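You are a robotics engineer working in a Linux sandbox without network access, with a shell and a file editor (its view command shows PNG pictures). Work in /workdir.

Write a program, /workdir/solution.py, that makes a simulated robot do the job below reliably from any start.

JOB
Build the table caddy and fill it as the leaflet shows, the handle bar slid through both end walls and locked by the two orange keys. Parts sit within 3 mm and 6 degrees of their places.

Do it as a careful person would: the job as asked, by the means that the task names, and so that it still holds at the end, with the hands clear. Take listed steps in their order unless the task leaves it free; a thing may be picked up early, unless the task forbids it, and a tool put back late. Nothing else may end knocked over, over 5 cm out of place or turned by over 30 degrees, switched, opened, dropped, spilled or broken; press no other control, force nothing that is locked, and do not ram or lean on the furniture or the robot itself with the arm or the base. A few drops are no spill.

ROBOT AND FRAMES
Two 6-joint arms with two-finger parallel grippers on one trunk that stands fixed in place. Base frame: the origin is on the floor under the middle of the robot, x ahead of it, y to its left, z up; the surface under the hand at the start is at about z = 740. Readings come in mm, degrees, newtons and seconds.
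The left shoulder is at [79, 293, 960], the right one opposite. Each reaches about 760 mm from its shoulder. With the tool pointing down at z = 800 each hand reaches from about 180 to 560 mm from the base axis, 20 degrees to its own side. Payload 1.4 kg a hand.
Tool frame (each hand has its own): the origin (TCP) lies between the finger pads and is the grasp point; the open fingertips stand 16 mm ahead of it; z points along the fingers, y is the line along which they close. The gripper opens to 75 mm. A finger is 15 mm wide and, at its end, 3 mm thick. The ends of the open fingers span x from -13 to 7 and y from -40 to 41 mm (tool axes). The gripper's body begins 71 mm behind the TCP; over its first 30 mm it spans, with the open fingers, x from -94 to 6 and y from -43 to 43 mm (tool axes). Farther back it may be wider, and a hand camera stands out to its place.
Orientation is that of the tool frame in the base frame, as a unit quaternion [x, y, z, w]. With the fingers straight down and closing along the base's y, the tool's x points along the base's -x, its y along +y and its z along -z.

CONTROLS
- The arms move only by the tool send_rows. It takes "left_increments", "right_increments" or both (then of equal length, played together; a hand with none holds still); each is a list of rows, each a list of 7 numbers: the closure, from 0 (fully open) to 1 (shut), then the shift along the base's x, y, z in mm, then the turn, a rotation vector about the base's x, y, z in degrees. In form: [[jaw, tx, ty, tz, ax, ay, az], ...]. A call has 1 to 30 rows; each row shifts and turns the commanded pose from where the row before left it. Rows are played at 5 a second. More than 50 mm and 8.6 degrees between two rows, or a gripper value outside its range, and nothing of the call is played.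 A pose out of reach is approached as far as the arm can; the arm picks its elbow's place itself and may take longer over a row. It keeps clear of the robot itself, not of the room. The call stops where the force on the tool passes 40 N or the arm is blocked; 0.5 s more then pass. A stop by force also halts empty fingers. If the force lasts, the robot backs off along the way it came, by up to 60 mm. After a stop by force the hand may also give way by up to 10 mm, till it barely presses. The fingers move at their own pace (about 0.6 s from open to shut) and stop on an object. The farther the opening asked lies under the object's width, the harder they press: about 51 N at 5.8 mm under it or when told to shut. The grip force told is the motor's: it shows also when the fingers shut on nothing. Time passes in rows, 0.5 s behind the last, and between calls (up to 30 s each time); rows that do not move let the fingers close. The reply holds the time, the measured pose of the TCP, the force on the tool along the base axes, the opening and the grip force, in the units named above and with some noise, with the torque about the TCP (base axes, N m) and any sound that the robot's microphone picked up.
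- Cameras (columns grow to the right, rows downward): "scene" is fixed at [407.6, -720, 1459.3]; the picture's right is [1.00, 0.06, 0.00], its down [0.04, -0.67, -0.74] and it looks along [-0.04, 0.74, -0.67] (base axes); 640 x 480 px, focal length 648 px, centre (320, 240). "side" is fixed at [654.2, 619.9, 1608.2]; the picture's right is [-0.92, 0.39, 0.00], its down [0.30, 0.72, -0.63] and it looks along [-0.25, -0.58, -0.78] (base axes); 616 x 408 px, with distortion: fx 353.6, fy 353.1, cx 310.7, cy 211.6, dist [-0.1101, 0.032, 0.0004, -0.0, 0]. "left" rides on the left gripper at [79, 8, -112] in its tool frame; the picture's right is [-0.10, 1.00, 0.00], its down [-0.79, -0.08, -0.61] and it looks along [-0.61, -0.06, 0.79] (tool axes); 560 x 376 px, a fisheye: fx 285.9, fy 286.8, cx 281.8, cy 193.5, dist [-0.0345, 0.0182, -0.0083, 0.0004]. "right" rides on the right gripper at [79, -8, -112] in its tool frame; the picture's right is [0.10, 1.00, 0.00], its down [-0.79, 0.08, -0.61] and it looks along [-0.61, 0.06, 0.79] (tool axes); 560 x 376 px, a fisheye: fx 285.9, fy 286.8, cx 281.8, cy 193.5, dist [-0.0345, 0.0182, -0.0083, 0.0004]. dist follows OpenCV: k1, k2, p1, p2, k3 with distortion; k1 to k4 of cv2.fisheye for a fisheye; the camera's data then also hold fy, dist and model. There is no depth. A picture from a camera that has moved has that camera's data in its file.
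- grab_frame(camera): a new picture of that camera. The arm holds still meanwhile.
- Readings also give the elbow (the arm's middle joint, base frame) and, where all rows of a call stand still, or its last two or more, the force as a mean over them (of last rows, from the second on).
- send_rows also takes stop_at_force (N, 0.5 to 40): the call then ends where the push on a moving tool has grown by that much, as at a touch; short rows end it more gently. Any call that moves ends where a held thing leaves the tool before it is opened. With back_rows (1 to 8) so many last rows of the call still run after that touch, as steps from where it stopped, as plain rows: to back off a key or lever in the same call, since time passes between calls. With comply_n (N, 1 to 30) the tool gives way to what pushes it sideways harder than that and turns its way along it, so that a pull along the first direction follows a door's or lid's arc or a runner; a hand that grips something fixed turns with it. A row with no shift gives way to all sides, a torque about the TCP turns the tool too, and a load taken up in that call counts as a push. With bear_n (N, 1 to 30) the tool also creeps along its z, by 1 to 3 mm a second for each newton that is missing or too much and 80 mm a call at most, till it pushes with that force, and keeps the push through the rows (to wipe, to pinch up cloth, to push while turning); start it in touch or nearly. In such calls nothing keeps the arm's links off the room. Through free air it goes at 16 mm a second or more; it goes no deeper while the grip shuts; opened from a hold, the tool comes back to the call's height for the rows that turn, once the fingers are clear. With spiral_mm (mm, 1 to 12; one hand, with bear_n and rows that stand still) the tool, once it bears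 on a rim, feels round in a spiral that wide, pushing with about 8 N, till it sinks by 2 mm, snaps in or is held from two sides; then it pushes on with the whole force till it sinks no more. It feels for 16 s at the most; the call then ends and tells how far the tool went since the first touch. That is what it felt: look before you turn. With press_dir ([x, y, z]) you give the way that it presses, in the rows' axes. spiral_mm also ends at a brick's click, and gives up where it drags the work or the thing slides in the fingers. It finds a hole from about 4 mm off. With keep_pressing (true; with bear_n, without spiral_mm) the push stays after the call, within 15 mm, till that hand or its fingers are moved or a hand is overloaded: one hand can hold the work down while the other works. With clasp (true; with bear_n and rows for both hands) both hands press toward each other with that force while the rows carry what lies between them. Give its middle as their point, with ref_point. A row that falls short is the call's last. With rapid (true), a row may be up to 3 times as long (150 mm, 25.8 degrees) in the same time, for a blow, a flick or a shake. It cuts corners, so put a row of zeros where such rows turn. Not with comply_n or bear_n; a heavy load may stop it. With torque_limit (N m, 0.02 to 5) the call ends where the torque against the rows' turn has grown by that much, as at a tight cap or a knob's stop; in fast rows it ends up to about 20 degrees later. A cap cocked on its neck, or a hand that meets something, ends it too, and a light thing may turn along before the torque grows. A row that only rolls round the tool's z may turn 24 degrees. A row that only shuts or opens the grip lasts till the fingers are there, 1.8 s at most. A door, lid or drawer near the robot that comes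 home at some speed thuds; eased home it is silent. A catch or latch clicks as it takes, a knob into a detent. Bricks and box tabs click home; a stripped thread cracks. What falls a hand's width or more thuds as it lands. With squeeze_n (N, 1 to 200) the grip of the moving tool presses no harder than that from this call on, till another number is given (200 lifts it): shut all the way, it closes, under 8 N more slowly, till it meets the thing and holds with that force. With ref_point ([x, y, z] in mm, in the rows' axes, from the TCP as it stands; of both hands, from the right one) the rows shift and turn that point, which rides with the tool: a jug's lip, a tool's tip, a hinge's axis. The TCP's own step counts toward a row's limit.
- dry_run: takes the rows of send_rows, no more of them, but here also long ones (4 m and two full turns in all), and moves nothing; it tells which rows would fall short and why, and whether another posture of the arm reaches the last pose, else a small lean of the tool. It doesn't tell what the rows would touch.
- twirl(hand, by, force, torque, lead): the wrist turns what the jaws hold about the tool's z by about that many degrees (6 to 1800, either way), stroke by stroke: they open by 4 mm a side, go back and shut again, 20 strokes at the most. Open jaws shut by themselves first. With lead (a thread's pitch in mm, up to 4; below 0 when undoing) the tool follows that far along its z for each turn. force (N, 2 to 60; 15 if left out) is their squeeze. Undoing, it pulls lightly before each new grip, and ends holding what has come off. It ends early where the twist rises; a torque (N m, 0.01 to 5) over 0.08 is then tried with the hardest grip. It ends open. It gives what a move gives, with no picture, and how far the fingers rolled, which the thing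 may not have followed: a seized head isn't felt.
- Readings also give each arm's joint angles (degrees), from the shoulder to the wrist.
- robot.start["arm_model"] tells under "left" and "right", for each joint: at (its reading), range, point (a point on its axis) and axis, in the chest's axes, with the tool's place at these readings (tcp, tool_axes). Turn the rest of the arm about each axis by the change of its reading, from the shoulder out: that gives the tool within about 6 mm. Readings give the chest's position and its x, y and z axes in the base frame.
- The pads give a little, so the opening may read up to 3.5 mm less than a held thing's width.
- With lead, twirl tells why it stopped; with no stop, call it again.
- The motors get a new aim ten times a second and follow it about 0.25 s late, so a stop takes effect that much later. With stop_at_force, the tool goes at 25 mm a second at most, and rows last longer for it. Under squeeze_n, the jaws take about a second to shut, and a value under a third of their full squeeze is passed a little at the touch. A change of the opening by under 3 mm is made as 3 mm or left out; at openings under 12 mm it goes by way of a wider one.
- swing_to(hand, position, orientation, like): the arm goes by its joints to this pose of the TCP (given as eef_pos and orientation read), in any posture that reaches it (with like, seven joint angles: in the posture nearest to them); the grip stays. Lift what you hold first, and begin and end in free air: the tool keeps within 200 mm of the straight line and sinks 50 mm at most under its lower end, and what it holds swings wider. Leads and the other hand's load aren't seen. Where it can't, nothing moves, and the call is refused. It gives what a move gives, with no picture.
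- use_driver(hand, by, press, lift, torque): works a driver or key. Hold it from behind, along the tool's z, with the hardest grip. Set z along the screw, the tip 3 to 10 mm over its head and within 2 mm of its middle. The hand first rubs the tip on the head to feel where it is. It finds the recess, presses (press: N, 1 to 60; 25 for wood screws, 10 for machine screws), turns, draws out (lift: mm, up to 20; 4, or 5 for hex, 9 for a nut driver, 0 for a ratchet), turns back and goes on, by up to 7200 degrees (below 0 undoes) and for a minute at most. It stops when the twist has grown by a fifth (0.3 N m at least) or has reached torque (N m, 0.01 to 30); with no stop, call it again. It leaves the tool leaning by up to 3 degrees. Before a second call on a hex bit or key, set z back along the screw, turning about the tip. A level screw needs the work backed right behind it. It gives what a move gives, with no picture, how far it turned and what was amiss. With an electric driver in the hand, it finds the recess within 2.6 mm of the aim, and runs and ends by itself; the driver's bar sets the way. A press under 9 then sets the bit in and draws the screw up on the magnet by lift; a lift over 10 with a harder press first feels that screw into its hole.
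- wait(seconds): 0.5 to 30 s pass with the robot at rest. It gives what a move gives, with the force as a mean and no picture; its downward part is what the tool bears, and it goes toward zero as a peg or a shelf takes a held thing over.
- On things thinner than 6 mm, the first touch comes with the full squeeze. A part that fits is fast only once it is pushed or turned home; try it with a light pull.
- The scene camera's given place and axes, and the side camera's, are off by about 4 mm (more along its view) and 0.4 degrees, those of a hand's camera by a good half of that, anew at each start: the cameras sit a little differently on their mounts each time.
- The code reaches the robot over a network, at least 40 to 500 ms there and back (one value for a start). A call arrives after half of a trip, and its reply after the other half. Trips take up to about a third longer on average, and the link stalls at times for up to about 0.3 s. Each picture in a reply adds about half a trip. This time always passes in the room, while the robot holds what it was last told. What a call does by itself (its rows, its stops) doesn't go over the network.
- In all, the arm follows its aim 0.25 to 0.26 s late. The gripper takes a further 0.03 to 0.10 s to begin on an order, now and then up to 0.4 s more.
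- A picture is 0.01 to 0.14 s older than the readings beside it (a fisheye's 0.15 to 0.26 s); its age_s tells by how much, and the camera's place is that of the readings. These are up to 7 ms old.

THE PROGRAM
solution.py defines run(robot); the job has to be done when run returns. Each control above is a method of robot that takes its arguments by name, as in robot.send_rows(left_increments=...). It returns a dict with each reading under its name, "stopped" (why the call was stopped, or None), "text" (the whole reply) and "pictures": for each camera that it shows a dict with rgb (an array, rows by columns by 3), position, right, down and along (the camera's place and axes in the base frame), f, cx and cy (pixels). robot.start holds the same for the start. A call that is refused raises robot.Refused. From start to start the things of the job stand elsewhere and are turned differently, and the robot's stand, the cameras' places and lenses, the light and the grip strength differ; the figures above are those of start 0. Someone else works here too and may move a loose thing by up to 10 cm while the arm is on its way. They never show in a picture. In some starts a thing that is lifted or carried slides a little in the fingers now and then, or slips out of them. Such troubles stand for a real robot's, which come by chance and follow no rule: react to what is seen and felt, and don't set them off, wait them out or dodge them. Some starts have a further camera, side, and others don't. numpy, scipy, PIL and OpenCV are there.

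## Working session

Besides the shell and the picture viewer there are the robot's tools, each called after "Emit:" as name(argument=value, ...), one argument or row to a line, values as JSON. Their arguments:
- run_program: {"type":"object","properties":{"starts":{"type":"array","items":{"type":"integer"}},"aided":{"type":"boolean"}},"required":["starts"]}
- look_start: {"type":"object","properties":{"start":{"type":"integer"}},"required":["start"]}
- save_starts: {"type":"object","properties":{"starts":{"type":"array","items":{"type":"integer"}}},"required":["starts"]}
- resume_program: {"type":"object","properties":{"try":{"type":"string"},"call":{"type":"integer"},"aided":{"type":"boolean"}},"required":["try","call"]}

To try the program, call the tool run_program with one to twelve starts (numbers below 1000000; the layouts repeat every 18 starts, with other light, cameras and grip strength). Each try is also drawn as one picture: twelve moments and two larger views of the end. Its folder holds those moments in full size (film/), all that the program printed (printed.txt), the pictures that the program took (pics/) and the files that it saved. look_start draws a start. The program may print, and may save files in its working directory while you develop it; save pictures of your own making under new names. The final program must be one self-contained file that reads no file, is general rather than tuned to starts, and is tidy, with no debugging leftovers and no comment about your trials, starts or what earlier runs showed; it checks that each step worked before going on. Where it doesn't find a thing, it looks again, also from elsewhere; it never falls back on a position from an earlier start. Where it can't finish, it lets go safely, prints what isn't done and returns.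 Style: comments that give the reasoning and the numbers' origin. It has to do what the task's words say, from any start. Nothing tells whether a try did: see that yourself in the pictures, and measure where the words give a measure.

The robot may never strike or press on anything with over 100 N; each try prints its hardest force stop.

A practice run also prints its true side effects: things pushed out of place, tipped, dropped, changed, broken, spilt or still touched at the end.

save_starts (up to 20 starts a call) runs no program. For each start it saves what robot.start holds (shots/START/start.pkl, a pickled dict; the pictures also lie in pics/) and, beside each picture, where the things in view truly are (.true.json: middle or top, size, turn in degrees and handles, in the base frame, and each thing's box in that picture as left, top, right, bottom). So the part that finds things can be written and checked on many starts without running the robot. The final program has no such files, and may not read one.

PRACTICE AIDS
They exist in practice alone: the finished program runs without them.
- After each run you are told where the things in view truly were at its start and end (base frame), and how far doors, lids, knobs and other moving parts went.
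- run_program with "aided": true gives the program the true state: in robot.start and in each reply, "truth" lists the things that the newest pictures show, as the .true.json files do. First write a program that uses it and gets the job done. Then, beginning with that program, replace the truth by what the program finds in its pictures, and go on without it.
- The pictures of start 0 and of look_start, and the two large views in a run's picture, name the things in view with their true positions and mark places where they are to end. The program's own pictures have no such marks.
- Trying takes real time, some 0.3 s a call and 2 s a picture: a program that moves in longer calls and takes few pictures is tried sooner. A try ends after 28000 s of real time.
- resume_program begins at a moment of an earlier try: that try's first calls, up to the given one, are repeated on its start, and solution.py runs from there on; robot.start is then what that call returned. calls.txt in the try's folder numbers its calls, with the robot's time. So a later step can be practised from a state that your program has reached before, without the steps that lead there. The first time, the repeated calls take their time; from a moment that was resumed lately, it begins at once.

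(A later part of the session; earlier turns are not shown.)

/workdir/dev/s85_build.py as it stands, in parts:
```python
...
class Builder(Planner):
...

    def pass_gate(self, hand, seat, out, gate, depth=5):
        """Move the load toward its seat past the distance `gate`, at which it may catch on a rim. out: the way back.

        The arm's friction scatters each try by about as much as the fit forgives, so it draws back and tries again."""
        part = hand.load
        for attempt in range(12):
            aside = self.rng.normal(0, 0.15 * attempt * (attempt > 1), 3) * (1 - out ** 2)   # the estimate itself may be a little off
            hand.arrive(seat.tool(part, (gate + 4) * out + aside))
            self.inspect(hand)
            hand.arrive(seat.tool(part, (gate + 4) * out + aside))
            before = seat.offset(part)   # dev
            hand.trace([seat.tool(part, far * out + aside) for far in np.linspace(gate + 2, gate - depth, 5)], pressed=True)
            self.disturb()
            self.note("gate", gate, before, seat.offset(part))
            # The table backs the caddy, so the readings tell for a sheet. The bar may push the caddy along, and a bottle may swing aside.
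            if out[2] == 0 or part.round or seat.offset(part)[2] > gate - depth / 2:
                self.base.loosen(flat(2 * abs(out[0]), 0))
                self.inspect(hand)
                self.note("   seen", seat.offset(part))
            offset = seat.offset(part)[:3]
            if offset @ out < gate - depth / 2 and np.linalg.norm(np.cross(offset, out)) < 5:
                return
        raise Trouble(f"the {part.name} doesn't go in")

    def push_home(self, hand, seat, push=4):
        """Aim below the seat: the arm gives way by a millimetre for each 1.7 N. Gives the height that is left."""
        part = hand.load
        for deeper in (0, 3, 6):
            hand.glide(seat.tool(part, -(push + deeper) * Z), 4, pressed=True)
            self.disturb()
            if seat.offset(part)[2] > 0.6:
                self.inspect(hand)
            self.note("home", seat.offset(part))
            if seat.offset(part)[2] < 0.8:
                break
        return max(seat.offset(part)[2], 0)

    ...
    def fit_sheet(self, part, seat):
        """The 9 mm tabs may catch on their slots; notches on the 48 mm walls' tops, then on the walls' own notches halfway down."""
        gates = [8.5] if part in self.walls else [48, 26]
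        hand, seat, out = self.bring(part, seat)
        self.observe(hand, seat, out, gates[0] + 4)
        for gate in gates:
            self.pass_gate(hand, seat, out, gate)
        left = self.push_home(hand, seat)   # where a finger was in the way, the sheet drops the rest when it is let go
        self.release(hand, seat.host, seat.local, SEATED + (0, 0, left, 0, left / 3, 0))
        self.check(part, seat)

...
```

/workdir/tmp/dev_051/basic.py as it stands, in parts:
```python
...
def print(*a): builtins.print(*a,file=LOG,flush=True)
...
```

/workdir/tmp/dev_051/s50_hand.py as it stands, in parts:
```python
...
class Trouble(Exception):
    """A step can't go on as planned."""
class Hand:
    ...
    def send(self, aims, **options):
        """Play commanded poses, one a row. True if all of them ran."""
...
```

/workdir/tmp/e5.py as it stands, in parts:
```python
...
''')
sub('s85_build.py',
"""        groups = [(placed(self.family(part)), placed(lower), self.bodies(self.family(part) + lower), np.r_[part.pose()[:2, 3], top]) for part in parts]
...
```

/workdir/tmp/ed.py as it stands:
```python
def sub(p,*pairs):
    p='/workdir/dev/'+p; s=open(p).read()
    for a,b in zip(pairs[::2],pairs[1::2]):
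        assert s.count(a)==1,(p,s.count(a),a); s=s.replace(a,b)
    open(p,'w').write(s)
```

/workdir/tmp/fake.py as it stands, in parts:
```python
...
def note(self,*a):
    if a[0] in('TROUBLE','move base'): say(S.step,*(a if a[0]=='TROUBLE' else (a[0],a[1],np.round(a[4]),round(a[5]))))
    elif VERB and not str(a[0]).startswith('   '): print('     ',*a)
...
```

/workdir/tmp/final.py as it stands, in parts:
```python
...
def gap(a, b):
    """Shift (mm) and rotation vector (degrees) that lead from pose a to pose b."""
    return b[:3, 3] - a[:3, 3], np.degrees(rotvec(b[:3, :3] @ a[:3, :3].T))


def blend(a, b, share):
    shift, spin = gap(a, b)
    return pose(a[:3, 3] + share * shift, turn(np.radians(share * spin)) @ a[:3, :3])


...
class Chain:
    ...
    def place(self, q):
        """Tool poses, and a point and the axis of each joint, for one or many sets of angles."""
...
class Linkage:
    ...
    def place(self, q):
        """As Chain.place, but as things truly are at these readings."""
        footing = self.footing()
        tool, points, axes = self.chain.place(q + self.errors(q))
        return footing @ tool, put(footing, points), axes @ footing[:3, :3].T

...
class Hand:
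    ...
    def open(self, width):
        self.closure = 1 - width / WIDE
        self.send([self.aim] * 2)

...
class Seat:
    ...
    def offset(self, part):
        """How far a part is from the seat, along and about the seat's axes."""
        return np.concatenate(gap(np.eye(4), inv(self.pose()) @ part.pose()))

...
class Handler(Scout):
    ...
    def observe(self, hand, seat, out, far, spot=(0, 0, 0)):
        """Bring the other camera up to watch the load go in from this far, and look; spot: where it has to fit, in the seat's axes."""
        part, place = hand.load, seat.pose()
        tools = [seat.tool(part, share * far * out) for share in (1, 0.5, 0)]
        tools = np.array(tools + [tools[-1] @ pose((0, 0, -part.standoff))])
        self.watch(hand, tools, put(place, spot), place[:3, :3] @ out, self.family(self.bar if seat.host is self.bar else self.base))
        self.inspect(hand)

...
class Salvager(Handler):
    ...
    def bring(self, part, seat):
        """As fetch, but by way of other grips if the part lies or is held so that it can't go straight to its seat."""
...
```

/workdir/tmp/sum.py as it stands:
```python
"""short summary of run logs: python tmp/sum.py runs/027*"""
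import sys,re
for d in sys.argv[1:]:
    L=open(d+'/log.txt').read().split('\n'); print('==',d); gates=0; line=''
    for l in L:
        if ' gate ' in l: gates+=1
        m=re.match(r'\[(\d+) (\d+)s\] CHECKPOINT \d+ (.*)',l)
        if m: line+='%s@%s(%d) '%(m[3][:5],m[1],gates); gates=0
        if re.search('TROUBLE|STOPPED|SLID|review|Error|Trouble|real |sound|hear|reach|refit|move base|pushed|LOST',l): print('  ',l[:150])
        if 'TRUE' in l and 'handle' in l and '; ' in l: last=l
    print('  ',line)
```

```bash
cd /workdir; awk -F'[[ ]' '$2>=365 && $2<=470' runs/057_start76/log.txt | grep "down\|checked\|TRIM\|TROUBLE\|review\|REFIT\|mustard bottle [lr]" | sed 's/ F .*//' | cut -c1-150; echo; awk -F'[[ ]' '$2>=300 && $2<=450' runs/057_start74/log.txt | grep "down\|checked\|TRIM\|TROUBLE\|review\|REFIT" | sed 's/ F .*//' | cut -c1-150
```

```text
[378 600s]    REFIT mustard bottle [0.82 0.61] [0.91 0.77]
[379 602s] down [ 0.1  -0.69  0.34 -0.12  0.24 -0.2 ]
[385 609s] checked mustard bottle [ 2.33 -1.79  0.    0.    0.    0.  ]
[385 609s] TRIM
[385 609s] mustard bottle left [ 0.    0.   91.95] [ 0.  0. -1.]
[397 627s] down [ 0.13  0.02  1.1  -0.    0.04 -0.11]
[403 634s] checked mustard bottle [2.22 0.48 0.   0.   0.   0.  ]
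[403 634s] TRIM
[403 634s] mustard bottle left [ 0.    0.   91.95] [ 0.  0. -1.]
[415 651s] down [ 0.43 -0.11  0.19  0.01 -0.03 -0.13]
[421 658s] checked mustard bottle [ 1.9  -0.96  0.    0.    0.    0.  ]
[421 658s] TRIM
[421 658s] mustard bottle left [ 0.    0.   91.95] [ 0.  0. -1.]
[432 675s] down [ 0.39 -0.13  0.72  0.06 -0.05  0.16]
[438 681s] checked mustard bottle [ 2.58 -0.24  0.    0.    0.    0.  ]
[438 681s] TROUBLE the mustard bottle doesn't sit at its place
[446 696s] checked mustard bottle [ 2.1   1.62  0.    0.    0.   44.85]
[446 696s] TRIM
[446 696s] mustard bottle left [ 0.    0.   91.95] [ 0.  0. -1.]
[458 719s] down [-0.01 -1.25  0.72 -0.29  0.01 -0.1 ]
[459 720s] down [-0.41 -1.17  0.85 -0.01  0.07 -0.12]
[460 721s] down [ 0.04 -0.34  1.85 -0.06 -0.06 -0.04]
[466 727s] checked mustard bottle [1.06 0.89 0.   0.   0.   0.  ]

[305 544s] checked sauce bottle [ 3.   -1.19  0.    0.    0.    0.  ]
[305 544s] TRIM
[315 562s] down [-0.17  0.38  1.38 -0.    0.11  0.11]
[321 569s] checked sauce bottle [-1.81 -1.63  0.    0.    0.    0.  ]
[321 569s] TRIM
[332 588s] down [ 1.05 -0.16  0.93 -0.18 -0.2   0.14]
[333 589s] down [-0.91  0.01  0.24  0.14  0.14 -0.13]
[334 590s] down [ 0.21 -0.72  1.4  -0.15 -0.03 -0.05]
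[340 598s] checked sauce bottle [ 3.56 -0.19  0.    0.    0.    0.  ]
[340 598s] TRIM
[351 617s] down [ 0.32 -0.1   2.35  0.01 -0.05 -0.07]
[357 624s] checked sauce bottle [-1.74 -0.8   0.    0.    0.    0.  ]
[389 677s] down [ 1.2   1.67  1.32  0.3  -0.11  0.11]
[390 678s] down [-0.31 -1.09  0.88  0.05  0.03  0.07]
[391 680s] down [ 0.42 -0.96  2.32 -0.27 -0.06 -0.23]
[392 681s] down [-1.36  0.14  2.99  0.09  0.24 -0.03]
[393 682s] down [ 0.44  1.07  2.97  0.07 -0.17  0.16]
[394 683s] down [ 0.16  0.12  3.34 -0.   -0.12 -0.01]
[400 691s] checked mustard bottle [0.69 0.46 0.   0.   0.   0.  ]
[405 707s]    REFIT salt shaker [0.69 0.44] [0.71 0.71]
[405 707s] review salt shaker [-0.66  0.24]
[405 707s] review pepper shaker [-0.46  0.47]
[405 707s] review sauce bottle [-0.92  2.14]
[405 707s] review mustard bottle [ 0.73 -0.14]
[409 712s] checked sauce bottle [ -0.94   2.15   0.     0.     0.   -89.81]
[409 712s] TRIM
[419 732s] down [-0.55  1.23 -0.02 -0.02 -0.    0.11]
[420 734s] down [-1.01 -1.5   1.55 -0.18  0.11 -0.07]
[421 735s] down [ 0.82  1.25  3.09  0.18 -0.07 -0.02]
[422 736s] down [ 0.39 -0.15  1.96 -0.05  0.02 -0.05]
[428 743s] checked sauce bottle [2.02 0.29 0.   0.   0.   0.  ]
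[428 743s] TRIM
[440 770s] down [ 1.93  0.44  1.95 -0.12 -0.39 -0.11]
[441 772s] down [-1.01  0.07  1.69  0.16  0.17 -0.14]
[442 773s] down [-0.34  0.43  2.16  0.04  0.11 -0.04]
[448 781s] checked sauce bottle [-1.29  1.38  0.    0.    0.    0.  ]
```

Emit:
run_program(
  starts=[77,78,79,80],
)

```text
start 77: the program ran to its end; ended at 1177 s after 711 calls; force stops 0; side effects: none; picture: runs/058_start77/film.png
truly, at the start (base frame, mm): caddy base middle [488.0, 89.0, 746.0], turned 88.0 degrees; side wall middle [425.0, 300.0, 778.0], turned -90.0 degrees; side wall middle [515.0, 300.0, 778.0], turned -90.0 degrees; tabbed divider middle [470.0, 300.0, 778.0], turned -90.0 degrees; cross divider middle [425.0, -105.0, 770.0], turned -90.0 degrees; end wall middle [470.0, -105.0, 815.0], turned -90.0 degrees; end wall middle [515.0, -105.0, 815.0], turned -90.0 degrees; handle bar middle [325.0, -80.0, 758.0], turned -90.0 degrees; orange key middle [363.0, -245.0, 770.0], turned -90.0 degrees; orange key middle [407.0, -245.0, 770.0], turned -90.0 degrees; salt shaker middle [319.0, 196.0, 780.0], turned 36.0 degrees; pepper shaker middle [288.0, 388.0, 780.0], turned 34.0 degrees; sauce bottle middle [323.0, 79.0, 791.0], turned -144.0 degrees; mustard bottle middle [345.0, 312.0, 791.0], turned 61.0 degrees; red letter v middle [365.0, -490.0, 783.0], turned -90.0 degrees; red letter i middle [425.0, -490.0, 783.0], turned -90.0 degrees
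truly, at the end (base frame, mm): caddy base middle [453.0, 78.0, 746.0], turned 176.0 degrees; side wall middle [448.0, 22.0, 772.0], turned -4.0 degrees; side wall middle [456.0, 134.0, 772.0], turned -4.0 degrees; tabbed divider middle [452.0, 78.0, 772.0], turned -4.0 degrees; cross divider middle [452.0, 78.0, 776.0], turned -94.0 degrees; end wall middle [508.0, 74.0, 821.0], turned -94.0 degrees; end wall middle [396.0, 82.0, 821.0], turned -94.0 degrees; handle bar middle [453.0, 78.0, 877.0], turned -5.0 degrees; orange key middle [391.0, 83.0, 886.0], turned 86.0 degrees; orange key middle [516.0, 73.0, 886.0], turned -94.0 degrees; salt shaker middle [421.0, 51.0, 792.0], turned -57.0 degrees; pepper shaker middle [478.0, 48.0, 792.0], turned -90.0 degrees; sauce bottle middle [425.0, 109.0, 803.0], turned 151.0 degrees; mustard bottle middle [482.0, 103.0, 803.0], turned -63.0 degrees; red letter v middle [365.0, -490.0, 783.0], turned -90.0 degrees; red letter i middle [425.0, -490.0, 783.0], turned -90.0 degrees
The caddy is built and filled.

start 78: the program ran to its end; ended at 1199 s after 692 calls; force stops 0; side effects: none; picture: runs/058_start78/film.png
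truly, at the start (base frame, mm): caddy base middle [347.0, -86.0, 746.0], turned 24.0 degrees; side wall middle [475.0, 150.0, 778.0], turned -90.0 degrees; side wall middle [565.0, 150.0, 778.0], turned -90.0 degrees; tabbed divider middle [520.0, 150.0, 778.0], turned -90.0 degrees; cross divider middle [475.0, -255.0, 770.0], turned -90.0 degrees; end wall middle [520.0, -255.0, 815.0], turned -90.0 degrees; end wall middle [565.0, -255.0, 815.0], turned -90.0 degrees; handle bar middle [375.0, -230.0, 758.0], turned -90.0 degrees; orange key middle [413.0, -395.0, 770.0], turned -90.0 degrees; orange key middle [457.0, -395.0, 770.0], turned -90.0 degrees; salt shaker middle [371.0, 67.0, 780.0], turned 128.0 degrees; pepper shaker middle [361.0, 362.0, 780.0], turned -102.0 degrees; sauce bottle middle [297.0, 112.0, 791.0], turned 7.0 degrees; mustard bottle middle [519.0, 315.0, 791.0], turned 80.0 degrees
truly, at the end (base frame, mm): caddy base middle [344.0, -42.0, 746.0], turned 19.0 degrees; side wall middle [326.0, 11.0, 772.0], turned 19.0 degrees; side wall middle [362.0, -95.0, 772.0], turned 19.0 degrees; tabbed divider middle [344.0, -42.0, 772.0], turned 19.0 degrees; cross divider middle [344.0, -42.0, 776.0], turned -71.0 degrees; end wall middle [397.0, -24.0, 821.0], turned -71.0 degrees; end wall middle [291.0, -60.0, 821.0], turned 109.0 degrees; handle bar middle [344.0, -42.0, 877.0], turned -162.0 degrees; orange key middle [404.0, -23.0, 886.0], turned -71.0 degrees; orange key middle [285.0, -61.0, 886.0], turned 108.0 degrees; salt shaker middle [326.0, -78.0, 792.0], turned -63.0 degrees; pepper shaker middle [381.0, -60.0, 792.0], turned 172.0 degrees; sauce bottle middle [309.0, -26.0, 803.0], turned -4.0 degrees; mustard bottle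 middle [362.0, -6.0, 803.0], turned 54.0 degrees
The caddy is built and filled.

start 79: the program ran to its end; ended at 1048 s after 635 calls; force stops 0; side effects: none; picture: runs/058_start79/film.png
truly, at the start (base frame, mm): caddy base middle [470.0, 97.0, 746.0], turned 106.0 degrees; side wall middle [425.0, 300.0, 778.0], turned -90.0 degrees; side wall middle [515.0, 300.0, 778.0], turned -90.0 degrees; tabbed divider middle [470.0, 300.0, 778.0], turned -90.0 degrees; cross divider middle [425.0, -105.0, 770.0], turned -90.0 degrees; end wall middle [470.0, -105.0, 815.0], turned -90.0 degrees; end wall middle [515.0, -105.0, 815.0], turned -90.0 degrees; handle bar middle [325.0, -80.0, 758.0], turned -90.0 degrees; orange key middle [363.0, -245.0, 770.0], turned -90.0 degrees; orange key middle [407.0, -245.0, 770.0], turned -90.0 degrees; salt shaker middle [269.0, 480.0, 780.0], turned 68.0 degrees; pepper shaker middle [566.0, 234.0, 780.0], turned 6.0 degrees; sauce bottle middle [316.0, 140.0, 791.0], turned -169.0 degrees; mustard bottle middle [288.0, 359.0, 791.0], turned -95.0 degrees; red letter v middle [365.0, -490.0, 783.0], turned -90.0 degrees; red letter i middle [425.0, -490.0, 783.0], turned -90.0 degrees
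truly, at the end (base frame, mm): caddy base middle [302.0, 126.0, 746.0], turned 180.0 degrees; side wall middle [302.0, 70.0, 772.0], turned 0.0 degrees; side wall middle [302.0, 182.0, 772.0], turned 0.0 degrees; tabbed divider middle [302.0, 126.0, 772.0], turned 0.0 degrees; cross divider middle [302.0, 126.0, 776.0], turned -90.0 degrees; end wall middle [357.0, 126.0, 821.0], turned -90.0 degrees; end wall middle [246.0, 126.0, 821.0], turned -90.0 degrees; handle bar middle [301.0, 127.0, 877.0], turned 0.0 degrees; orange key middle [364.0, 127.0, 886.0], turned -90.0 degrees; orange key middle [239.0, 127.0, 886.0], turned -90.0 degrees; salt shaker middle [274.0, 99.0, 792.0], turned -37.0 degrees; pepper shaker middle [329.0, 98.0, 792.0], turned 50.0 degrees; sauce bottle middle [273.0, 153.0, 803.0], turned 145.0 degrees; mustard bottle middle [330.0, 155.0, 803.0], turned -80.0 degrees; red letter v middle [365.0, -490.0, 783.0], turned -90.0 degrees; red letter i middle [425.0, -490.0, 783.0], turned -90.0 degrees
The caddy is built and filled.

start 80: the program ran to its end; ended at 1060 s after 674 calls; force stops 0; side effects: none; picture: runs/058_start80/film.png
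truly, at the start (base frame, mm): caddy base middle [330.0, 71.0, 746.0], turned 79.0 degrees; side wall middle [425.0, 300.0, 778.0], turned -90.0 degrees; side wall middle [515.0, 300.0, 778.0], turned -90.0 degrees; tabbed divider middle [470.0, 300.0, 778.0], turned -90.0 degrees; cross divider middle [425.0, -105.0, 770.0], turned -90.0 degrees; end wall middle [470.0, -105.0, 815.0], turned -90.0 degrees; end wall middle [515.0, -105.0, 815.0], turned -90.0 degrees; handle bar middle [325.0, -80.0, 758.0], turned -90.0 degrees; orange key middle [363.0, -245.0, 770.0], turned -90.0 degrees; orange key middle [407.0, -245.0, 770.0], turned -90.0 degrees; salt shaker middle [267.0, 507.0, 780.0], turned -7.0 degrees; pepper shaker middle [284.0, 322.0, 780.0], turned 141.0 degrees; sauce bottle middle [578.0, 211.0, 791.0], turned -166.0 degrees; mustard bottle middle [408.0, 428.0, 791.0], turned 128.0 degrees; red letter v middle [365.0, -490.0, 783.0], turned -90.0 degrees; red letter i middle [425.0, -490.0, 783.0], turned -90.0 degrees
truly, at the end (base frame, mm): caddy base middle [277.0, 91.0, 746.0], turned 32.0 degrees; side wall middle [247.0, 138.0, 772.0], turned 32.0 degrees; side wall middle [306.0, 43.0, 772.0], turned -148.0 degrees; tabbed divider middle [277.0, 91.0, 772.0], turned -148.0 degrees; cross divider middle [277.0, 91.0, 776.0], turned -58.0 degrees; end wall middle [230.0, 61.0, 821.0], turned -58.0 degrees; end wall middle [324.0, 121.0, 821.0], turned -58.0 degrees; handle bar middle [276.0, 91.0, 877.0], turned 32.0 degrees; orange key middle [329.0, 125.0, 886.0], turned 122.0 degrees; orange key middle [223.0, 56.0, 886.0], turned -58.0 degrees; salt shaker middle [286.0, 130.0, 792.0], turned -35.0 degrees; pepper shaker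 middle [239.0, 100.0, 792.0], turned 144.0 degrees; sauce bottle middle [315.0, 81.0, 803.0], turned 136.0 degrees; mustard bottle middle [266.0, 52.0, 803.0], turned -80.0 degrees; red letter v middle [365.0, -490.0, 783.0], turned -90.0 degrees; red letter i middle [425.0, -490.0, 783.0], turned -90.0 degrees
The caddy is built and filled.
```

```bash
cd /workdir; cat > tmp/j058.txt <<'EOF'
77: 453 78 746 176; 448 22 772 -4; 456 134 772 -4; 452 78 772 -4; 452 78 776 -94; 508 74 821 -94; 396 82 821 -94; 453 78 877 -5; 391 83 886 86; 516 73 886 -94; 421 51 792 -57; 478 48 792 -90; 425 109 803 151; 482 103 803 -63
78: 344 -42 746 19; 326 11 772 19; 362 -95 772 19; 344 -42 772 19; 344 -42 776 -71; 397 -24 821 -71; 291 -60 821 109; 344 -42 877 -162; 404 -23 886 -71; 285 -61 886 108; 326 -78 792 -63; 381 -60 792 172; 309 -26 803 -4; 362 -6 803 54
79: 302 126 746 180; 302 70 772 0; 302 182 772 0; 302 126 772 0; 302 126 776 -90; 357 126 821 -90; 246 126 821 -90; 301 127 877 0; 364 127 886 -90; 239 127 886 -90; 274 99 792 -37; 329 98 792 50; 273 153 803 145; 330 155 803 -80
80: 277 91 746 32; 247 138 772 32; 306 43 772 -148; 277 91 772 -148; 277 91 776 -58; 230 61 821 -58; 324 121 821 -58; 276 91 877 32; 329 125 886 122; 223 56 886 -58; 286 130 792 -35; 239 100 792 144; 315 81 803 136; 266 52 803 -80
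EOF
python tmp/judge.py tmp/j058.txt; python tmp/sum.py runs/058* | grep -v "review\|pushed\|SLID\|move base\|real" | cut -c1-230
cat > tmp/trim.py <<'EOF'
"""bottle set-downs: where the hand believed it was, and where it was then measured"""
import re,glob,numpy as np
rows=[]
for f in sorted(glob.glob('runs/04[5-8]_*/log.txt')+glob.glob('runs/05[7-9]_*/log.txt')+glob.glob('runs/06*/log.txt')):
    down=None; seq={}
    for l in open(f):
        m=re.search(r'\] down \[([^\]]*)\]',l)
        if m: down=np.array(m[1].split(),float); continue
        m=re.search(r'checked (salt|pepper|sauce|mustard) \w+ \[([^\]]*)\]',l)
        if m and down is not None:
            c=np.array(m[2].split(),float); seq.setdefault(m[1],[]).append((down,c)); down=None
    for k,v in seq.items():
        for i,(d,c) in enumerate(v): rows.append((f,k,i,d[:3],c[:2]))
for grp in (('salt','pepper'),('sauce','mustard')):
    for lo,hi in ((0,0),(1,9)):
        R=[r for r in rows if r[1] in grp and lo<=r[2]<=hi]; e=np.array([r[4]-r[3][:2] for r in R]); z=np.array([r[3][2] for r in R]); n=np.linalg.norm(e,axis=1)
        print(grp,lo,len(R),'jump mean',e.mean(0).round(2),'sd',e.std(0).round(2),'by height',[(a,round(n[(z>=a)&(z<b)].mean(),2),int(((z>=a)&(z<b)).sum())) for a,b in((-9,.5),(.5,1.2),(1.2,2),(2,9)) if ((z>=a)&(z<b)).any()])
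from collections import Counter
print(sorted(Counter(max(r[2] for r in rows if r[0]==f and r[1]==k) for f,k in {(r[0],r[1]) for r in rows}).items()))
EOF
python tmp/trim.py
```

```text
77 OK   13 parts, worst 1.7 mm 1 deg | key 1.6 key 1.3 salt 1.7 sauc 1.7
78 OK   13 parts, worst 1.6 mm 1 deg | key 1.6 key 1.5 pepp 1.5 sauc 1.5
79 OK   13 parts, worst 1.4 mm 0 deg | hand 1.4 key 1.3 sauc 1.4
80 OK   13 parts, worst 1.9 mm 0 deg | key 1.4 key 1.6 must 1.9
== runs/058_start77
   [410 700s] TROUBLE row 1 steps farther than a row can; nothing moved
   surve@20(0) base@37(0) side @72(1) tabbe@104(1) side @135(1) cross@179(2) salt @222(1) peppe@266(1) sauce@311(1) musta@352(1) end w@461(5) end w@509(2) handl@593(2) key@636(1) key@706(1) 
== runs/058_start78
   surve@20(0) base@57(0) side @94(1) tabbe@126(1) side @162(1) cross@202(2) salt @271(1) peppe@312(1) sauce@353(1) musta@396(1) end w@443(2) end w@487(2) handl@595(4) key@644(1) key@688(1) 
== runs/058_start79
   surve@20(0) base@57(0) side @88(1) tabbe@118(1) side @149(1) cross@187(2) salt @245(1) peppe@289(1) sauce@328(1) musta@369(1) end w@418(2) end w@456(2) handl@539(2) key@585(1) key@631(1) 
== runs/058_start80
   surve@20(0) base@38(0) side @69(1) tabbe@109(1) side @146(1) cross@184(2) salt @227(1) peppe@266(1) sauce@308(1) musta@388(1) end w@433(2) end w@474(2) handl@560(2) key@624(2) key@670(1) 
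('salt', 'pepper') 0 48 jump mean [0.48 0.  ] sd [0.7  0.42] by height [(-9, np.float64(0.62), 5), (0.5, np.float64(0.91), 14), (1.2, np.float64(0.81), 18), (2, np.float64(0.95), 11)]
('salt', 'pepper') 1 13 jump mean [ 0.51 -0.15] sd [0.74 0.91] by height [(0.5, np.float64(1.19), 3), (1.2, np.float64(1.15), 7), (2, np.float64(0.95), 3)]
('sauce', 'mustard') 0 48 jump mean [ 0.57 -0.21] sd [0.93 0.69] by height [(-9, np.float64(1.58), 3), (0.5, np.float64(1.14), 20), (1.2, np.float64(1.05), 17), (2, np.float64(1.28), 8)]
('sauce', 'mustard') 1 22 jump mean [ 0.63 -0.25] sd [1.37 0.99] by height [(-9, np.float64(0.96), 3), (0.5, np.float64(1.83), 4), (1.2, np.float64(1.58), 11), (2, np.float64(2.02), 4)]
[(0, 73), (1, 16), (2, 5), (4, 1), (5, 1)]
```

```bash
cd /workdir; awk -F'[[ ]' '$2>=366 && $2<=462' runs/058_start77/log.txt | cut -c1-175 | sed -n 1,60p; sed -n 1,150p dev/s50_hand.py
```

```text
[367 632s]    shut 5.4
[373 652s]   look r rightr:93 keyblo:80 base:88 sidewa:51 tabbed:47 crossd:71 endwal:70 saltsh:39 pepper:58 sauceb:71 mustar:86 handle:74 endwal:76 
[375 654s]   look l rightr:100 keyblo:100 sidewa:41 endwal:72 endwal:89 saltsh:83 pepper:58 sauceb:100 handle:75 key:38 key:37 
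[380 660s]   look r rightr:95 keyblo:75 base:85 sidewa:50 tabbed:47 crossd:77 endwal:68 saltsh:40 pepper:32 sauceb:71 mustar:77 handle:72 endwal:72 
[382 662s]   look l rightr:96 keyblo:98 sidewa:83 endwal:88 endwal:100 saltsh:59 pepper:57 sauceb:85 mustar:58 handle:83 key:57 key:28 
[384 666s] gate 48 [-0.78  0.26 52.1  -0.01  0.24  0.22] [-0.71  0.73 43.69  0.2   0.17  0.01] F [0.3, -0.3, 0.1]
[389 671s]   look r rightr:91 keyblo:73 base:85 sidewa:47 tabbed:41 crossd:66 endwal:71 saltsh:37 pepper:35 sauceb:74 mustar:73 handle:71 endwal:77 
[391 673s]   look l rightr:97 keyblo:98 sidewa:78 tabbed:50 sidewa:92 endwal:84 endwal:90 saltsh:66 pepper:81 sauceb:74 mustar:57 handle:75 key:71 key:25 
[395 679s] gate 26 [-0.56  0.45 30.53  0.12  0.18 -0.05] [ 1.17 -2.53 22.57 -0.49 -0.31  0.01] F [0.4, 0.3, 4.5]
[398 683s]   look r rightr:91 keyblo:75 base:49 sidewa:5 tabbed:0 crossd:3 endwal:65 saltsh:18 pepper:10 sauceb:2 mustar:2 handle:71 endwal:17 
[400 685s]   look l rightr:92 keyblo:100 sidewa:80 tabbed:66 endwal:82 endwal:80 saltsh:40 pepper:66 sauceb:74 mustar:38 handle:63 key:75 key:33 sidewa:80 crossd:0 
[400 685s]    REFIT end wall [0.17 0.83] [0.76 0.93]
[400 685s]    SLID [ 0.15  0.01 -1.6   0.2  -6.5   0.09]
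[400 685s] home [ 1.7  -1.33 23.3  -0.15  0.19  0.41]
[403 690s]   look r rightr:93 keyblo:75 base:45 sidewa:2 tabbed:9 crossd:7 endwal:67 saltsh:6 pepper:3 sauceb:0 mustar:0 handle:68 endwal:62 
[405 692s]   look l rightr:100 keyblo:47 sidewa:66 endwal:84 endwal:82 saltsh:10 pepper:7 sauceb:1 mustar:7 handle:11 key:26 key:51 
[405 692s]    SLID [ 2.33 -0.15  0.68 -0.02 -6.7  -0.17]
[405 692s] home [16.76  0.42 22.89  0.67 -1.29 -0.92]
[408 698s]   look r rightr:91 keyblo:78 base:61 sidewa:2 tabbed:4 crossd:7 endwal:68 saltsh:6 pepper:7 sauceb:0 mustar:0 handle:72 endwal:27 
[410 700s]   look l rightr:64 sidewa:37 endwal:78 pepper:58 sauceb:1 mustar:8 key:0 key:0 endwal:9 
[410 700s]    REFIT end wall [0.27 0.09] [0.67 0.79]
[410 700s]    SLID [ 1.46 -0.41 -2.39 -0.19 -8.26 -0.52]
[410 700s] home [14.2   0.5  23.4   0.93 -0.29 -0.18]
[410 700s] TROUBLE row 1 steps farther than a row can; nothing moved
[417 722s]   look r leftra:83 base:96 sidewa:65 tabbed:93 sidewa:45 crossd:51 saltsh:41 pepper:40 sauceb:51 mustar:85 handle:80 rightr:50 endwal:71 
[419 724s]   look l keyblo:100 endwal:75 endwal:83 saltsh:40 sauceb:92 handle:84 key:31 key:37 rightr:90 
[424 730s]   look r leftra:86 rightr:50 base:97 sidewa:62 tabbed:70 sidewa:22 crossd:51 saltsh:46 pepper:42 sauceb:53 mustar:73 handle:88 endwal:65 
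[426 732s]   look l keyblo:82 endwal:85 endwal:75 saltsh:50 pepper:18 sauceb:66 mustar:40 handle:25 key:90 key:25 
[430 738s] gate 48 [ 0.12 -0.24 49.29 -0.02 -0.06  0.2 ] [ 0.55  0.83 44.66  0.29 -0.06  0.  ] F [0.0, 0.6, 0.8]
[434 742s]   look r leftra:88 rightr:100 base:98 sidewa:59 tabbed:69 sidewa:18 crossd:48 saltsh:41 pepper:27 sauceb:62 mustar:73 handle:87 endwal:67 
[436 744s]   look l rightr:92 endwal:85 endwal:80 saltsh:63 pepper:38 sauceb:66 mustar:51 key:60 key:29 
[440 751s] gate 26 [-0.12 -1.56 29.41 -0.56 -0.11  0.2 ] [ 2.32 -1.72 24.15 -0.09 -0.58 -0.29] F [0.3, 1.1, 5.1]
[442 752s]   look r leftra:84 rightr:87 base:97 sidewa:58 tabbed:69 sidewa:16 crossd:53 saltsh:43 pepper:20 sauceb:70 mustar:61 handle:90 endwal:68 
[444 754s]   look l rightr:61 endwal:78 endwal:89 saltsh:82 pepper:76 sauceb:61 mustar:60 sidewa:50 
[444 754s]    seen [ 0.24 -1.26 23.9  -0.07 -0.27 -0.39]
[448 759s]   look r leftra:90 rightr:100 base:97 sidewa:60 tabbed:66 sidewa:13 crossd:51 saltsh:43 pepper:27 sauceb:70 mustar:66 handle:85 endwal:65 
[450 760s]   look l rightr:100 endwal:85 endwal:86 saltsh:66 pepper:14 sauceb:68 mustar:41 key:60 key:20 
[453 766s] gate 26 [-0.61 -0.4  29.73  0.01  0.02 -0.02] [ 0.5  -0.71 23.02 -0.31 -0.04  0.17] F [-0.1, 0.0, 1.3]
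[454 768s] home [ 2.12  0.35  0.49  0.23 -0.5  -0.23] F [-1.5, 1.9, 3.7]
[459 775s]   look l rightr:100 tabbed:25 sidewa:87 crossd:18 endwal:89 saltsh:45 sauceb:44 mustar:61 endwal:58 pepper:50 
[461 777s]   look r leftra:81 rightr:100 base:98 sidewa:60 tabbed:81 sidewa:18 crossd:51 endwal:70 saltsh:43 pepper:30 sauceb:68 mustar:69 handle:85 
[461 777s] checked end wall [ 0.17  0.38 -0.19  0.09 -0.17  0.11]
[461 777s] TRUE  
[461 777s] CHECKPOINT 461 end wall
[461 777s] end wall right [  5.3   -0.   121.48] [-0.53  0.   -0.85]
from s40_belief import *

# ---------------------------------------------------------------- moving an arm

WIDE = 75.0   # the gripper's full opening
# Friction holds each joint still until its aim is about this many degrees ahead: the lag of its reading in slow moves.
STICTION = np.array([0.06, 0.24, 0.1, 0.46, 0.46, 0.55])


class Trouble(Exception):
    """A step can't go on as planned."""


class Hand:
    """One arm with its gripper and camera. Poses are true ones; q are angles as the robot reads them."""

    def __init__(self, robot, belief, side):
        start = robot.start
        self.robot, self.side = robot, side
        self.chain = Chain(start["arm_model"][side], start["chest position"])
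        self.arm, self.tool = Linkage(belief, self.chain), Frame(belief)
        self.aim, self.closure = read_pose(start, side), 0.0
        self.load, self.span = None, None   # the part in hand, and its width between the pads
        self.pinching = False               # whether it is held by a web, which is no good for putting it in
        self.lens = View(start["pictures"][side])
        self.camera = Frame(belief).attach(self.tool, inv(self.aim) @ self.lens.told, free(2.5, 0.3))
        self.tips = [Frame(belief, "fingertip", fingertip(sign)) for sign in (1, -1)]
        self.read(start)

    def read(self, reply):
        self.q = self.chain.read(read_pose(reply, self.side), reply[self.side + "_joint angles"])
        self.opening, self.force = reply[self.side + "_gripper_width"], np.linalg.norm(reply[self.side + "_contact_force"])
        self.arm.read(self.q)
        self.tool.attach(self.arm, np.eye(4), free(0.12, 0.06))   # the readings' noise

    def pose(self):
        return self.tool.pose()

    def solve(self, tools):
        return self.arm.solve(np.asarray(tools) @ inv(self.tool.local()))

    def holds(self, width):
        """The pads give, so the opening reads up to 3.5 mm less than a held thing's width."""
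        return -4.5 < self.opening - width < 1.5

    def balls(self, q, extra):
        """Centres and radii of balls that cover the arm: `extra` (in tool axes) first, then eleven for the links."""
        tool, joint, axis = self.arm.place(np.atleast_2d(q))
        upper, fore = joint[:, 2] - joint[:, 1], joint[:, 3] - joint[:, 2]
        back = unit(np.cross(fore, axis[:, 2]))   # the forearm's housing lies to this side of its axis
        links = [(joint[:, 4], 42), (joint[:, 4] - 52 * axis[:, 4], 44), (joint[:, 3], 44)]
        links += [(joint[:, 2] + share * fore + 50 * (1 - share) * back, radius) for share, radius in ((0.75, 42), (0.5, 42), (0.25, 74))]
        links += [(joint[:, 2] + 20 * back, 66)] + [(joint[:, 1] + share * upper, 40) for share in (0.75, 0.5, 0.25, 0)]
        centres, radii = zip(*links)
        return np.concatenate([put_all(tool, extra[:, :3]), np.stack(centres, 1)], 1), np.r_[extra[:, 3], radii]

    def send(self, aims, **options):
        """Play commanded poses, one a row. True if all of them ran."""
        for first in range(0, len(aims), 30):
            rows, aim = [], self.aim
            for goal in aims[first:first + 30]:   # the robot rounds each row to a tenth, so the rest goes into the next one
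                shift, spin = np.round(gap(aim, goal), 1)
                aim = pose(aim[:3, 3] + shift, turn(np.radians(spin)) @ aim[:3, :3])
                rows.append([round(self.closure, 2), *shift.tolist(), *spin.tolist()])
            reply = self.robot.send_rows(**{self.side + "_increments": rows}, **options)
            self.read(reply)
            ran = not reply["stopped"] and not any("out of reach" in key for key in reply)
            self.aim = aim if ran else read_pose(reply, self.side)   # the robot goes on from where it got to
            if self.load is not None and not self.holds(self.span):
                part, self.load = self.load, None
                part.lose()
                raise Trouble(f"the {part.name} slipped out of the fingers")
            if not ran:
                return False
        return True

    def follow(self, path, rest=1, pressed=False, **options):
        """Go through these angles, one set a row, each joint's aim leading by its friction."""
        way, aims = np.clip((self.chain.solve(self.aim) - self.q) / STICTION, -1, 1), []
        for before, q in zip([self.q] + list(path), path):
            way = np.clip(way + (q - before) / 0.12, -1, 1)
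            aims.append(q + way * STICTION)
        poses = [self.aim]
        for aim in self.chain.place(np.array(aims + aims[-1:] * rest))[0]:   # no row may be longer than 50 mm or 8.6 degrees
            last, (shift, spin) = poses[-1], gap(poses[-1], aim)
            count = int(max(np.linalg.norm(shift) / 48, np.linalg.norm(spin) / 8.3)) + 1
            poses += [blend(last, aim, (i + 1) / count) for i in range(count)]
        ran = self.send(poses[1:], **options)
        self.trail(way, path[-1], pressed, ran)
        if ran and not pressed and self.force < 8:
            self.learn(path[-1])
        return ran

    def learn(self, goal):
        """A miss in free air is up to 3 mm of chance, and for the rest sag or a commanded pose that isn't where it was thought.

        The robot moves that pose without a word when it has to keep clear of itself, so a large miss counts nearly in full."""
        shift, spin = gap(*self.chain.place(np.array([self.q, goal]))[0])
        large = soft(np.linalg.norm(shift), 3, 7)
        self.aim = pose(self.aim[:3, 3] - (0.12 + 0.55 * large) * np.clip(shift, -5, 5), turn(np.radians(-0.12 * spin)) @ self.aim[:3, :3])

    def trace(self, tools, **options):
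        path = self.solve(tools)
        if np.any(self.chain.margin(path) < [0, 0, -5, 0, 0, 0]):
            raise Trouble(f"the {self.side} hand can't reach")
        return self.follow(path, **options)

    def glide(self, goal, pace=8.0, **options):
        """A straight line at `pace` mm a row, slower at its end."""
        now = self.pose()
        shift, spin = gap(now, goal)
        count = int(max(np.linalg.norm(shift) / pace, np.linalg.norm(spin) / (pace / 3)) * 1.3) + 1
        shares = np.sin(np.pi / 2 * np.arange(1, count + 1) / count)
        return self.trace([blend(now, goal, share) for share in shares], **options)

    def arrive(self, goal, within=1.0, pace=8.0):
        """Go straight to a pose in free air and correct what friction left over."""
        misses = []
        for _ in range(3):
            shift, spin = gap(self.pose(), goal)
            if np.linalg.norm(shift) < within and np.linalg.norm(spin) < 0.5 * within:
                return
            misses.append(shift)
            # friction doesn't leave 4 mm twice running and the same way
            if (len(misses) > 2 and min(unit(shift) @ miss for miss in misses[1:]) > 4) or not self.glide(goal, pace):
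                raise Trouble(f"the {self.side} hand ran into something")

    def travel(self, corners):
        """Follow straight lines in joint space, slowing down at each corner."""
        path = []
        for a, b in zip([self.q] + corners, corners):
            tools = self.chain.place(np.linspace(a, b, 9))[0]
            steps = np.array([[np.linalg.norm(part) for part in gap(p, n)] for p, n in zip(tools, tools[1:])])
            rows = max(8 * np.max(steps / (32, 7)), np.abs(b - a).max() / 7)   # 160 mm and 35 degrees a second
            speed = np.minimum(1, (np.minimum(np.arange(int(rows) + 3), np.arange(int(rows) + 3)[::-1]) + 1) / 3)
            path += list(a + (b - a) * (np.cumsum(speed) / speed.sum())[:, None])
        if not self.follow(path):
            raise Trouble(f"the {self.side} hand was stopped on its way")

    def relax(self):
        """Stop pushing: aim at where the arm is."""
        self.send([self.chain.place(self.q)[0]] * 2)

    def open(self, width):
        self.closure = 1 - width / WIDE
        self.send([self.aim] * 2)

    def shut(self, force=200):
        self.closure = 1.0
        self.send([self.aim] * 4, squeeze_n=force)
```

```bash
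cd /workdir; cat > tmp/gs.py <<'EOF'
import re,glob,numpy as np
from collections import defaultdict
S=defaultdict(list); H=[]
for f in sorted(glob.glob('runs/04[0-8]_*/log.txt')+glob.glob('runs/05[7-9]_*/log.txt')+glob.glob('runs/06*/log.txt')):
    ev=[]
    for l in open(f):
        m=re.search(r'\] gate ([\d.]+) \[([^\]]*)\] \[([^\]]*)\](?: F \[([^\]]*)\])?',l)
        if m: ev.append(['g',float(m[1]),np.array(m[3].split(),float),np.array(m[4].split(','),float) if m[4] else np.zeros(3),f[5:16]+l[:5]]); continue
        m=re.search(r'\] home \[([^\]]*)\]',l)
        if m: ev.append(['h',0,np.array(m[1].split(),float),0,f[5:16]+l[:5]]); continue
        m=re.search(r'CHECKPOINT \d+ (.*)',l)
        if m:
            for i,e in enumerate(ev):
                if e[0]=='g':
                    nxt=ev[i+1] if i+1<len(ev) else None
                    out='again' if nxt and nxt[0]=='g' and nxt[1]==e[1] else 'stuck' if nxt and nxt[0]=='h' and nxt[2][2]>4 else 'ok'
                    S[(m[1].split()[0] if e[1] in(26,48) and m[1][:3] in('end','cro') else '',e[1],out)].append((round(e[2][2],1),round(e[3][2],1),e[4]))
                elif e[2][2]>1.5: H.append((m[1][:5],round(e[2][2],1),e[4]))
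            ev=[]
for k in sorted(S):
    if k[1] in(36,148): continue
    v=np.array([x[:2] for x in S[k]]); print(k,len(v),'height',np.percentile(v[:,0],[0,10,50,90,100]).round(1),'Fz',np.percentile(v[:,1],[0,10,50,90,100]).round(1),[x[2] for x in S[k]] if k[2]=='stuck' else '')
print([(a,float(b),c) for a,b,c in H])
EOF
python tmp/gs.py; grep -n "CROSS =\|END_WALL =\|SIDE_WALL =\|DIVIDER =\|def notch" -A4 dev/s10_shapes.py | head -50
```

```text
('', 8.5, 'again') 12 height [6.9 7.  7.4 7.8 8. ] Fz [10.2 11.  11.7 16.7 17.4] 
('', 8.5, 'ok') 72 height [2.5 3.  3.6 4.6 7.4] Fz [-0.1  0.2  0.9  1.4 14. ] 
('', 17.0, 'again') 11 height [14.9 15.7 16.  16.6 16.9] Fz [ 1.2  5.8  9.  11.6 12.6] 
('', 17.0, 'ok') 48 height [10.2 11.  12.1 13.8 14.4] Fz [-1.3  0.   0.8  1.4  1.7] 
('', 48.0, 'ok') 95 height [40.2 42.  42.8 43.6 44.2] Fz [-1.2 -0.8  0.2  1.1  2. ] 
('cross', 26.0, 'ok') 24 height [19.5 20.1 21.  22.  22.6] Fz [0.1 0.5 1.2 1.9 3.4] 
('cross', 48.0, 'ok') 24 height [41.2 41.9 42.3 43.6 43.8] Fz [0.1 0.2 0.9 1.9 2.5] 
('end', 26.0, 'again') 1 height [24.2 24.2 24.2 24.2 24.2] Fz [5.1 5.1 5.1 5.1 5.1] 
('end', 26.0, 'ok') 46 height [19.8 20.3 21.  21.8 23.2] Fz [-1.2  0.1  0.6  1.2  8. ] 
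('end', 26.0, 'stuck') 2 height [22.6 22.6 22.7 22.8 22.8] Fz [4.5 4.6 5.  5.4 5.5] ['048_start55[451 ', '058_start77[395 ']
('end', 48.0, 'again') 1 height [45.8 45.8 45.8 45.8 45.8] Fz [0.6 0.6 0.6 0.6 0.6] 
('end', 48.0, 'ok') 48 height [39.9 41.  42.6 43.4 44.7] Fz [-1.6 -0.5  0.6  1.1  1.7] 
[('end w', 22.2, '048_start55[456 '), ('end w', 2.3, '048_start55[461 '), ('end w', 23.3, '058_start77[400 '), ('end w', 22.9, '058_start77[405 '), ('end w', 23.4, '058_start77[410 '), ('end w', 3.2, '058_start77[501 '), ('key', 2.8, '058_start77[678 '), ('key', 2.8, '058_start77[683 '), ('key', 2.8, '058_start77[688 ')]
171:def notches(mouth, root):
172-    """The three chamfered notches along an edge, from -x to +x."""
173-    half, lead = SLOT / 2, np.sign(root - mouth) * 2.5
174-    shape = [(-half - 1.5, mouth), (-half, mouth + lead), (-half, root), (half, root), (half, mouth + lead), (half + 1.5, mouth)]
175-    return [(x + dx, z) for x in (-PITCH, 0, PITCH) for dx, z in shape]
--
193:SIDE_WALL = Plate([TABBED] + diamonds(-28, 24, 7, 4.3) + diamonds(28, 24, 7, 4.3), -3, 3, GREEN, True, -0.01)
194:DIVIDER = Plate([TABBED], -3, 3, WOOD, True)
195:CROSS = Plate([[(-70, 0)] + notches(0, 24.3) + [(70, 0), (70, 48), (-70, 48)]], -3, 3, WOOD, True)
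196:END_WALL = Plate([notches(0, 24.3) + mirrored([(70, 0), (70, 56), (20, 133), (12, 138)]), oblong(0, BAR_Z, 16.6, 6.6)]
197-                 + diamonds(0, 82, 8.5, 5.3), -3, 3, GREEN, True)
198-BAR = Plate([mirrored([(86, -8), (89, -7), (89, 7), (86, 8)]), oblong(-KEY_X, 0, 6.6, 7.6), oblong(KEY_X, 0, 6.6, 7.6)],
199-            -3, 3, WOOD)
200-KEY = Plate([mirrored([(2.5, -17), (3.5, -15), (3.5, 0), (7, 0), (10, 12), (10, 26), (6, 30)])], -3, 3, ORANGE, True, -0.01, 2)
```

```bash
cd /workdir; awk -F'[[ ]' '$2>=660 && $2<=712' runs/058_start77/log.txt | grep -v "look" | cut -c1-175; echo; awk -F'[[ ]' '$2>=445 && $2<=475' runs/048_start55/log.txt | grep -v "look" | cut -c1-175; echo; awk -F'[[ ]' '$2>=490 && $2<=510' runs/058_start77/log.txt | grep -v "look" | cut -c1-175
```

```text
[673 1119s] gate 17 [-0.18 -1.65 19.96 -0.37 -0.04  0.04] [-0.3   0.74 13.71 -0.08 -0.04  0.07] F [-0.7, -0.7, 0.7]
[678 1124s] home [ 0.43  0.6   2.75  0.49 -0.52 -0.04]
[683 1129s] home [ 1.32  0.53  2.81  0.45 -0.98 -0.05]
[688 1135s] home [ 1.76  0.43  2.84  0.46 -2.01  0.72]
[693 1140s] pushed -4.9 [ 1.67  0.41  2.93  0.51 -1.06  0.06] [  0.58   0.18 124.67] 1.5 0.2
[700 1149s]    REFIT key [0.23] [0.77]
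[700 1149s] checked key [0.39 0.56 0.16 0.64 1.05 1.72]
[706 1164s] review 0.7 [0.16 0.23 0.1  0.29 0.06 0.11]
[706 1164s] TRUE  
[706 1164s] CHECKPOINT 706 key
[710 1177s] real 1663 s

[445 811s] gate 48 [ 0.93 -1.69 52.96 -0.11 -0.23  0.05] [-0.19  0.26 41.7   0.18 -0.09 -0.19] F [-0.6, -2.5, -0.5]
[451 819s] gate 26 [-0.28  0.83 29.39  0.36 -0.05 -0.14] [-0.56  2.58 22.85  0.59  0.31  0.08] F [-1.5, -2.7, 5.5]
[456 825s]    SLID [ 0.28 -0.03 -1.   -0.18  4.72  0.02]
[456 825s] home [-2.76  0.77 22.16  0.4  -0.92  0.56]
[461 833s]    SLID [ 0.76 -0.15 -1.8  -0.07  3.54  0.  ]
[461 833s] home [-11.85   0.73   2.33  -0.35   0.15  -0.01]
[466 840s]    SLID [-1.14 -0.05  2.33  0.    2.64 -0.07]
[466 840s] home [-2.87  0.61  1.17 -0.03  1.52 -0.36]
[473 850s] checked end wall [-0.19  0.24 -0.4  -0.18  0.07 -0.13]
[473 850s] TRUE  
[473 850s] CHECKPOINT 473 end wall
[473 850s] handle bar right [85.76 -0.   10.11] [-0.28  0.   -0.96]

[490 838s] gate 48 [ 0.57 -0.65 51.14 -0.11 -0.2  -0.05] [ 0.32  0.79 42.86  0.07 -0.01 -0.11] F [2.1, 0.9, 1.6]
[496 846s] gate 26 [-0.18 -0.38 30.08  0.08 -0.16  0.36] [ 0.29 -1.14 23.03 -0.18  0.12 -0.2 ] F [2.4, 0.3, 8.0]
[501 851s]    SLID [-0.16  0.03 -0.18  0.01  3.98 -0.03]
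[501 851s] home [-0.25  0.17  3.18 -0.14 -2.18  0.26]
[502 854s] home [-1.92 -0.67 -0.92 -0.07  0.37  0.23] F [0.1, -1.9, 10.3]
[509 862s] checked end wall [-0.22  0.26  0.1   0.02 -0.12  0.18]
[509 862s] TRUE  
[509 862s] CHECKPOINT 509 end wall
[509 862s] handle bar left [-83.3    0.     8.98] [ 0.53  0.   -0.85]
```

```bash
cd /workdir; export OMP_NUM_THREADS=1; cat > tmp/e9.py <<'EOF'
import sys; sys.path.insert(0,'tmp')
from ed import sub
sub('s85_build.py',
'''    def pass_gate(self, hand, seat, out, gate, depth=5):
        """Move the load toward its seat past the distance `gate`, at which it may catch on a rim. out: the way back.
''',
'''    def pass_gate(self, hand, seat, out, gate, depth=5):
        """Move the load toward its seat, `depth` past the distance `gate` at which it may catch on a rim. out: the way back.
''',
'''np.linspace(gate + 2, gate - depth, 5)], pressed=True)''',
'''np.linspace(gate + 2, gate - depth, int(depth))], pressed=True)''',
'''            self.note("home", seat.offset(part))
''',
'''            self.note("home", seat.offset(part))
            if seat.offset(part)[2] > 7:   # more than a finger in the way accounts for; a harder push would wrench it from the grip
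                raise Trouble(f"the {part.name} sticks on its way down")
''',
'''        """The 9 mm tabs may catch on their slots; notches on the 48 mm walls' tops, then on the walls' own notches halfway down."""
        gates = [8.5] if part in self.walls else [48, 26]
        hand, seat, out = self.bring(part, seat)
        self.observe(hand, seat, out, gates[0] + 4)
        for gate in gates:
            self.pass_gate(hand, seat, out, gate)
''',
'''        """The 9 mm tabs may catch on their slots; notches on the 48 mm walls' tops, then on the walls' own notches halfway down.

        On the chamfers of those a sheet may stall as low as 21.2 mm, so it has to go well beyond before it counts as through."""
        gates = [(8.5, 5)] if part in self.walls else [(48, 5), (26, 10)]
        hand, seat, out = self.bring(part, seat)
        self.observe(hand, seat, out, gates[0][0] + 4)
        for gate, depth in gates:
            self.pass_gate(hand, seat, out, gate, depth)
''')
sub('s50_hand.py',
'''    def send(self, aims, **options):
        """Play commanded poses, one a row. True if all of them ran."""
        for first in range(0, len(aims), 30):
''',
'''    def send(self, goals, **options):
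        """Play commanded poses, one a row. True if all of them ran."""
        aims = []
        for last, goal in zip([self.aim, *goals], goals):   # no row may be longer than 50 mm or 8.6 degrees
            shift, spin = gap(last, goal)
            count = int(max(np.linalg.norm(shift) / 48, np.linalg.norm(spin) / 8.3)) + 1
            aims += [blend(last, goal, (i + 1) / count) for i in range(count)]
        for first in range(0, len(aims), 30):
''',
'''        poses = [self.aim]
        for aim in self.chain.place(np.array(aims + aims[-1:] * rest))[0]:   # no row may be longer than 50 mm or 8.6 degrees
            last, (shift, spin) = poses[-1], gap(poses[-1], aim)
            count = int(max(np.linalg.norm(shift) / 48, np.linalg.norm(spin) / 8.3)) + 1
            poses += [blend(last, aim, (i + 1) / count) for i in range(count)]
        ran = self.send(poses[1:], **options)
''',
'''        ran = self.send(self.chain.place(np.array(aims + aims[-1:] * rest))[0], **options)
''')
EOF
python tmp/e9.py; python tmp/build.py; timeout 500 python tmp/fake.py 5 | tail -n 2
```

```text
used once: ['run']
2862 lines; longest 140 ; over 140: 0
start 5 ok cpu 62 robot 789 views 239 247 283 222 212 237 291 261 214 257 181 186 391R 215
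     after survey move base left [280.  92.] 30
```

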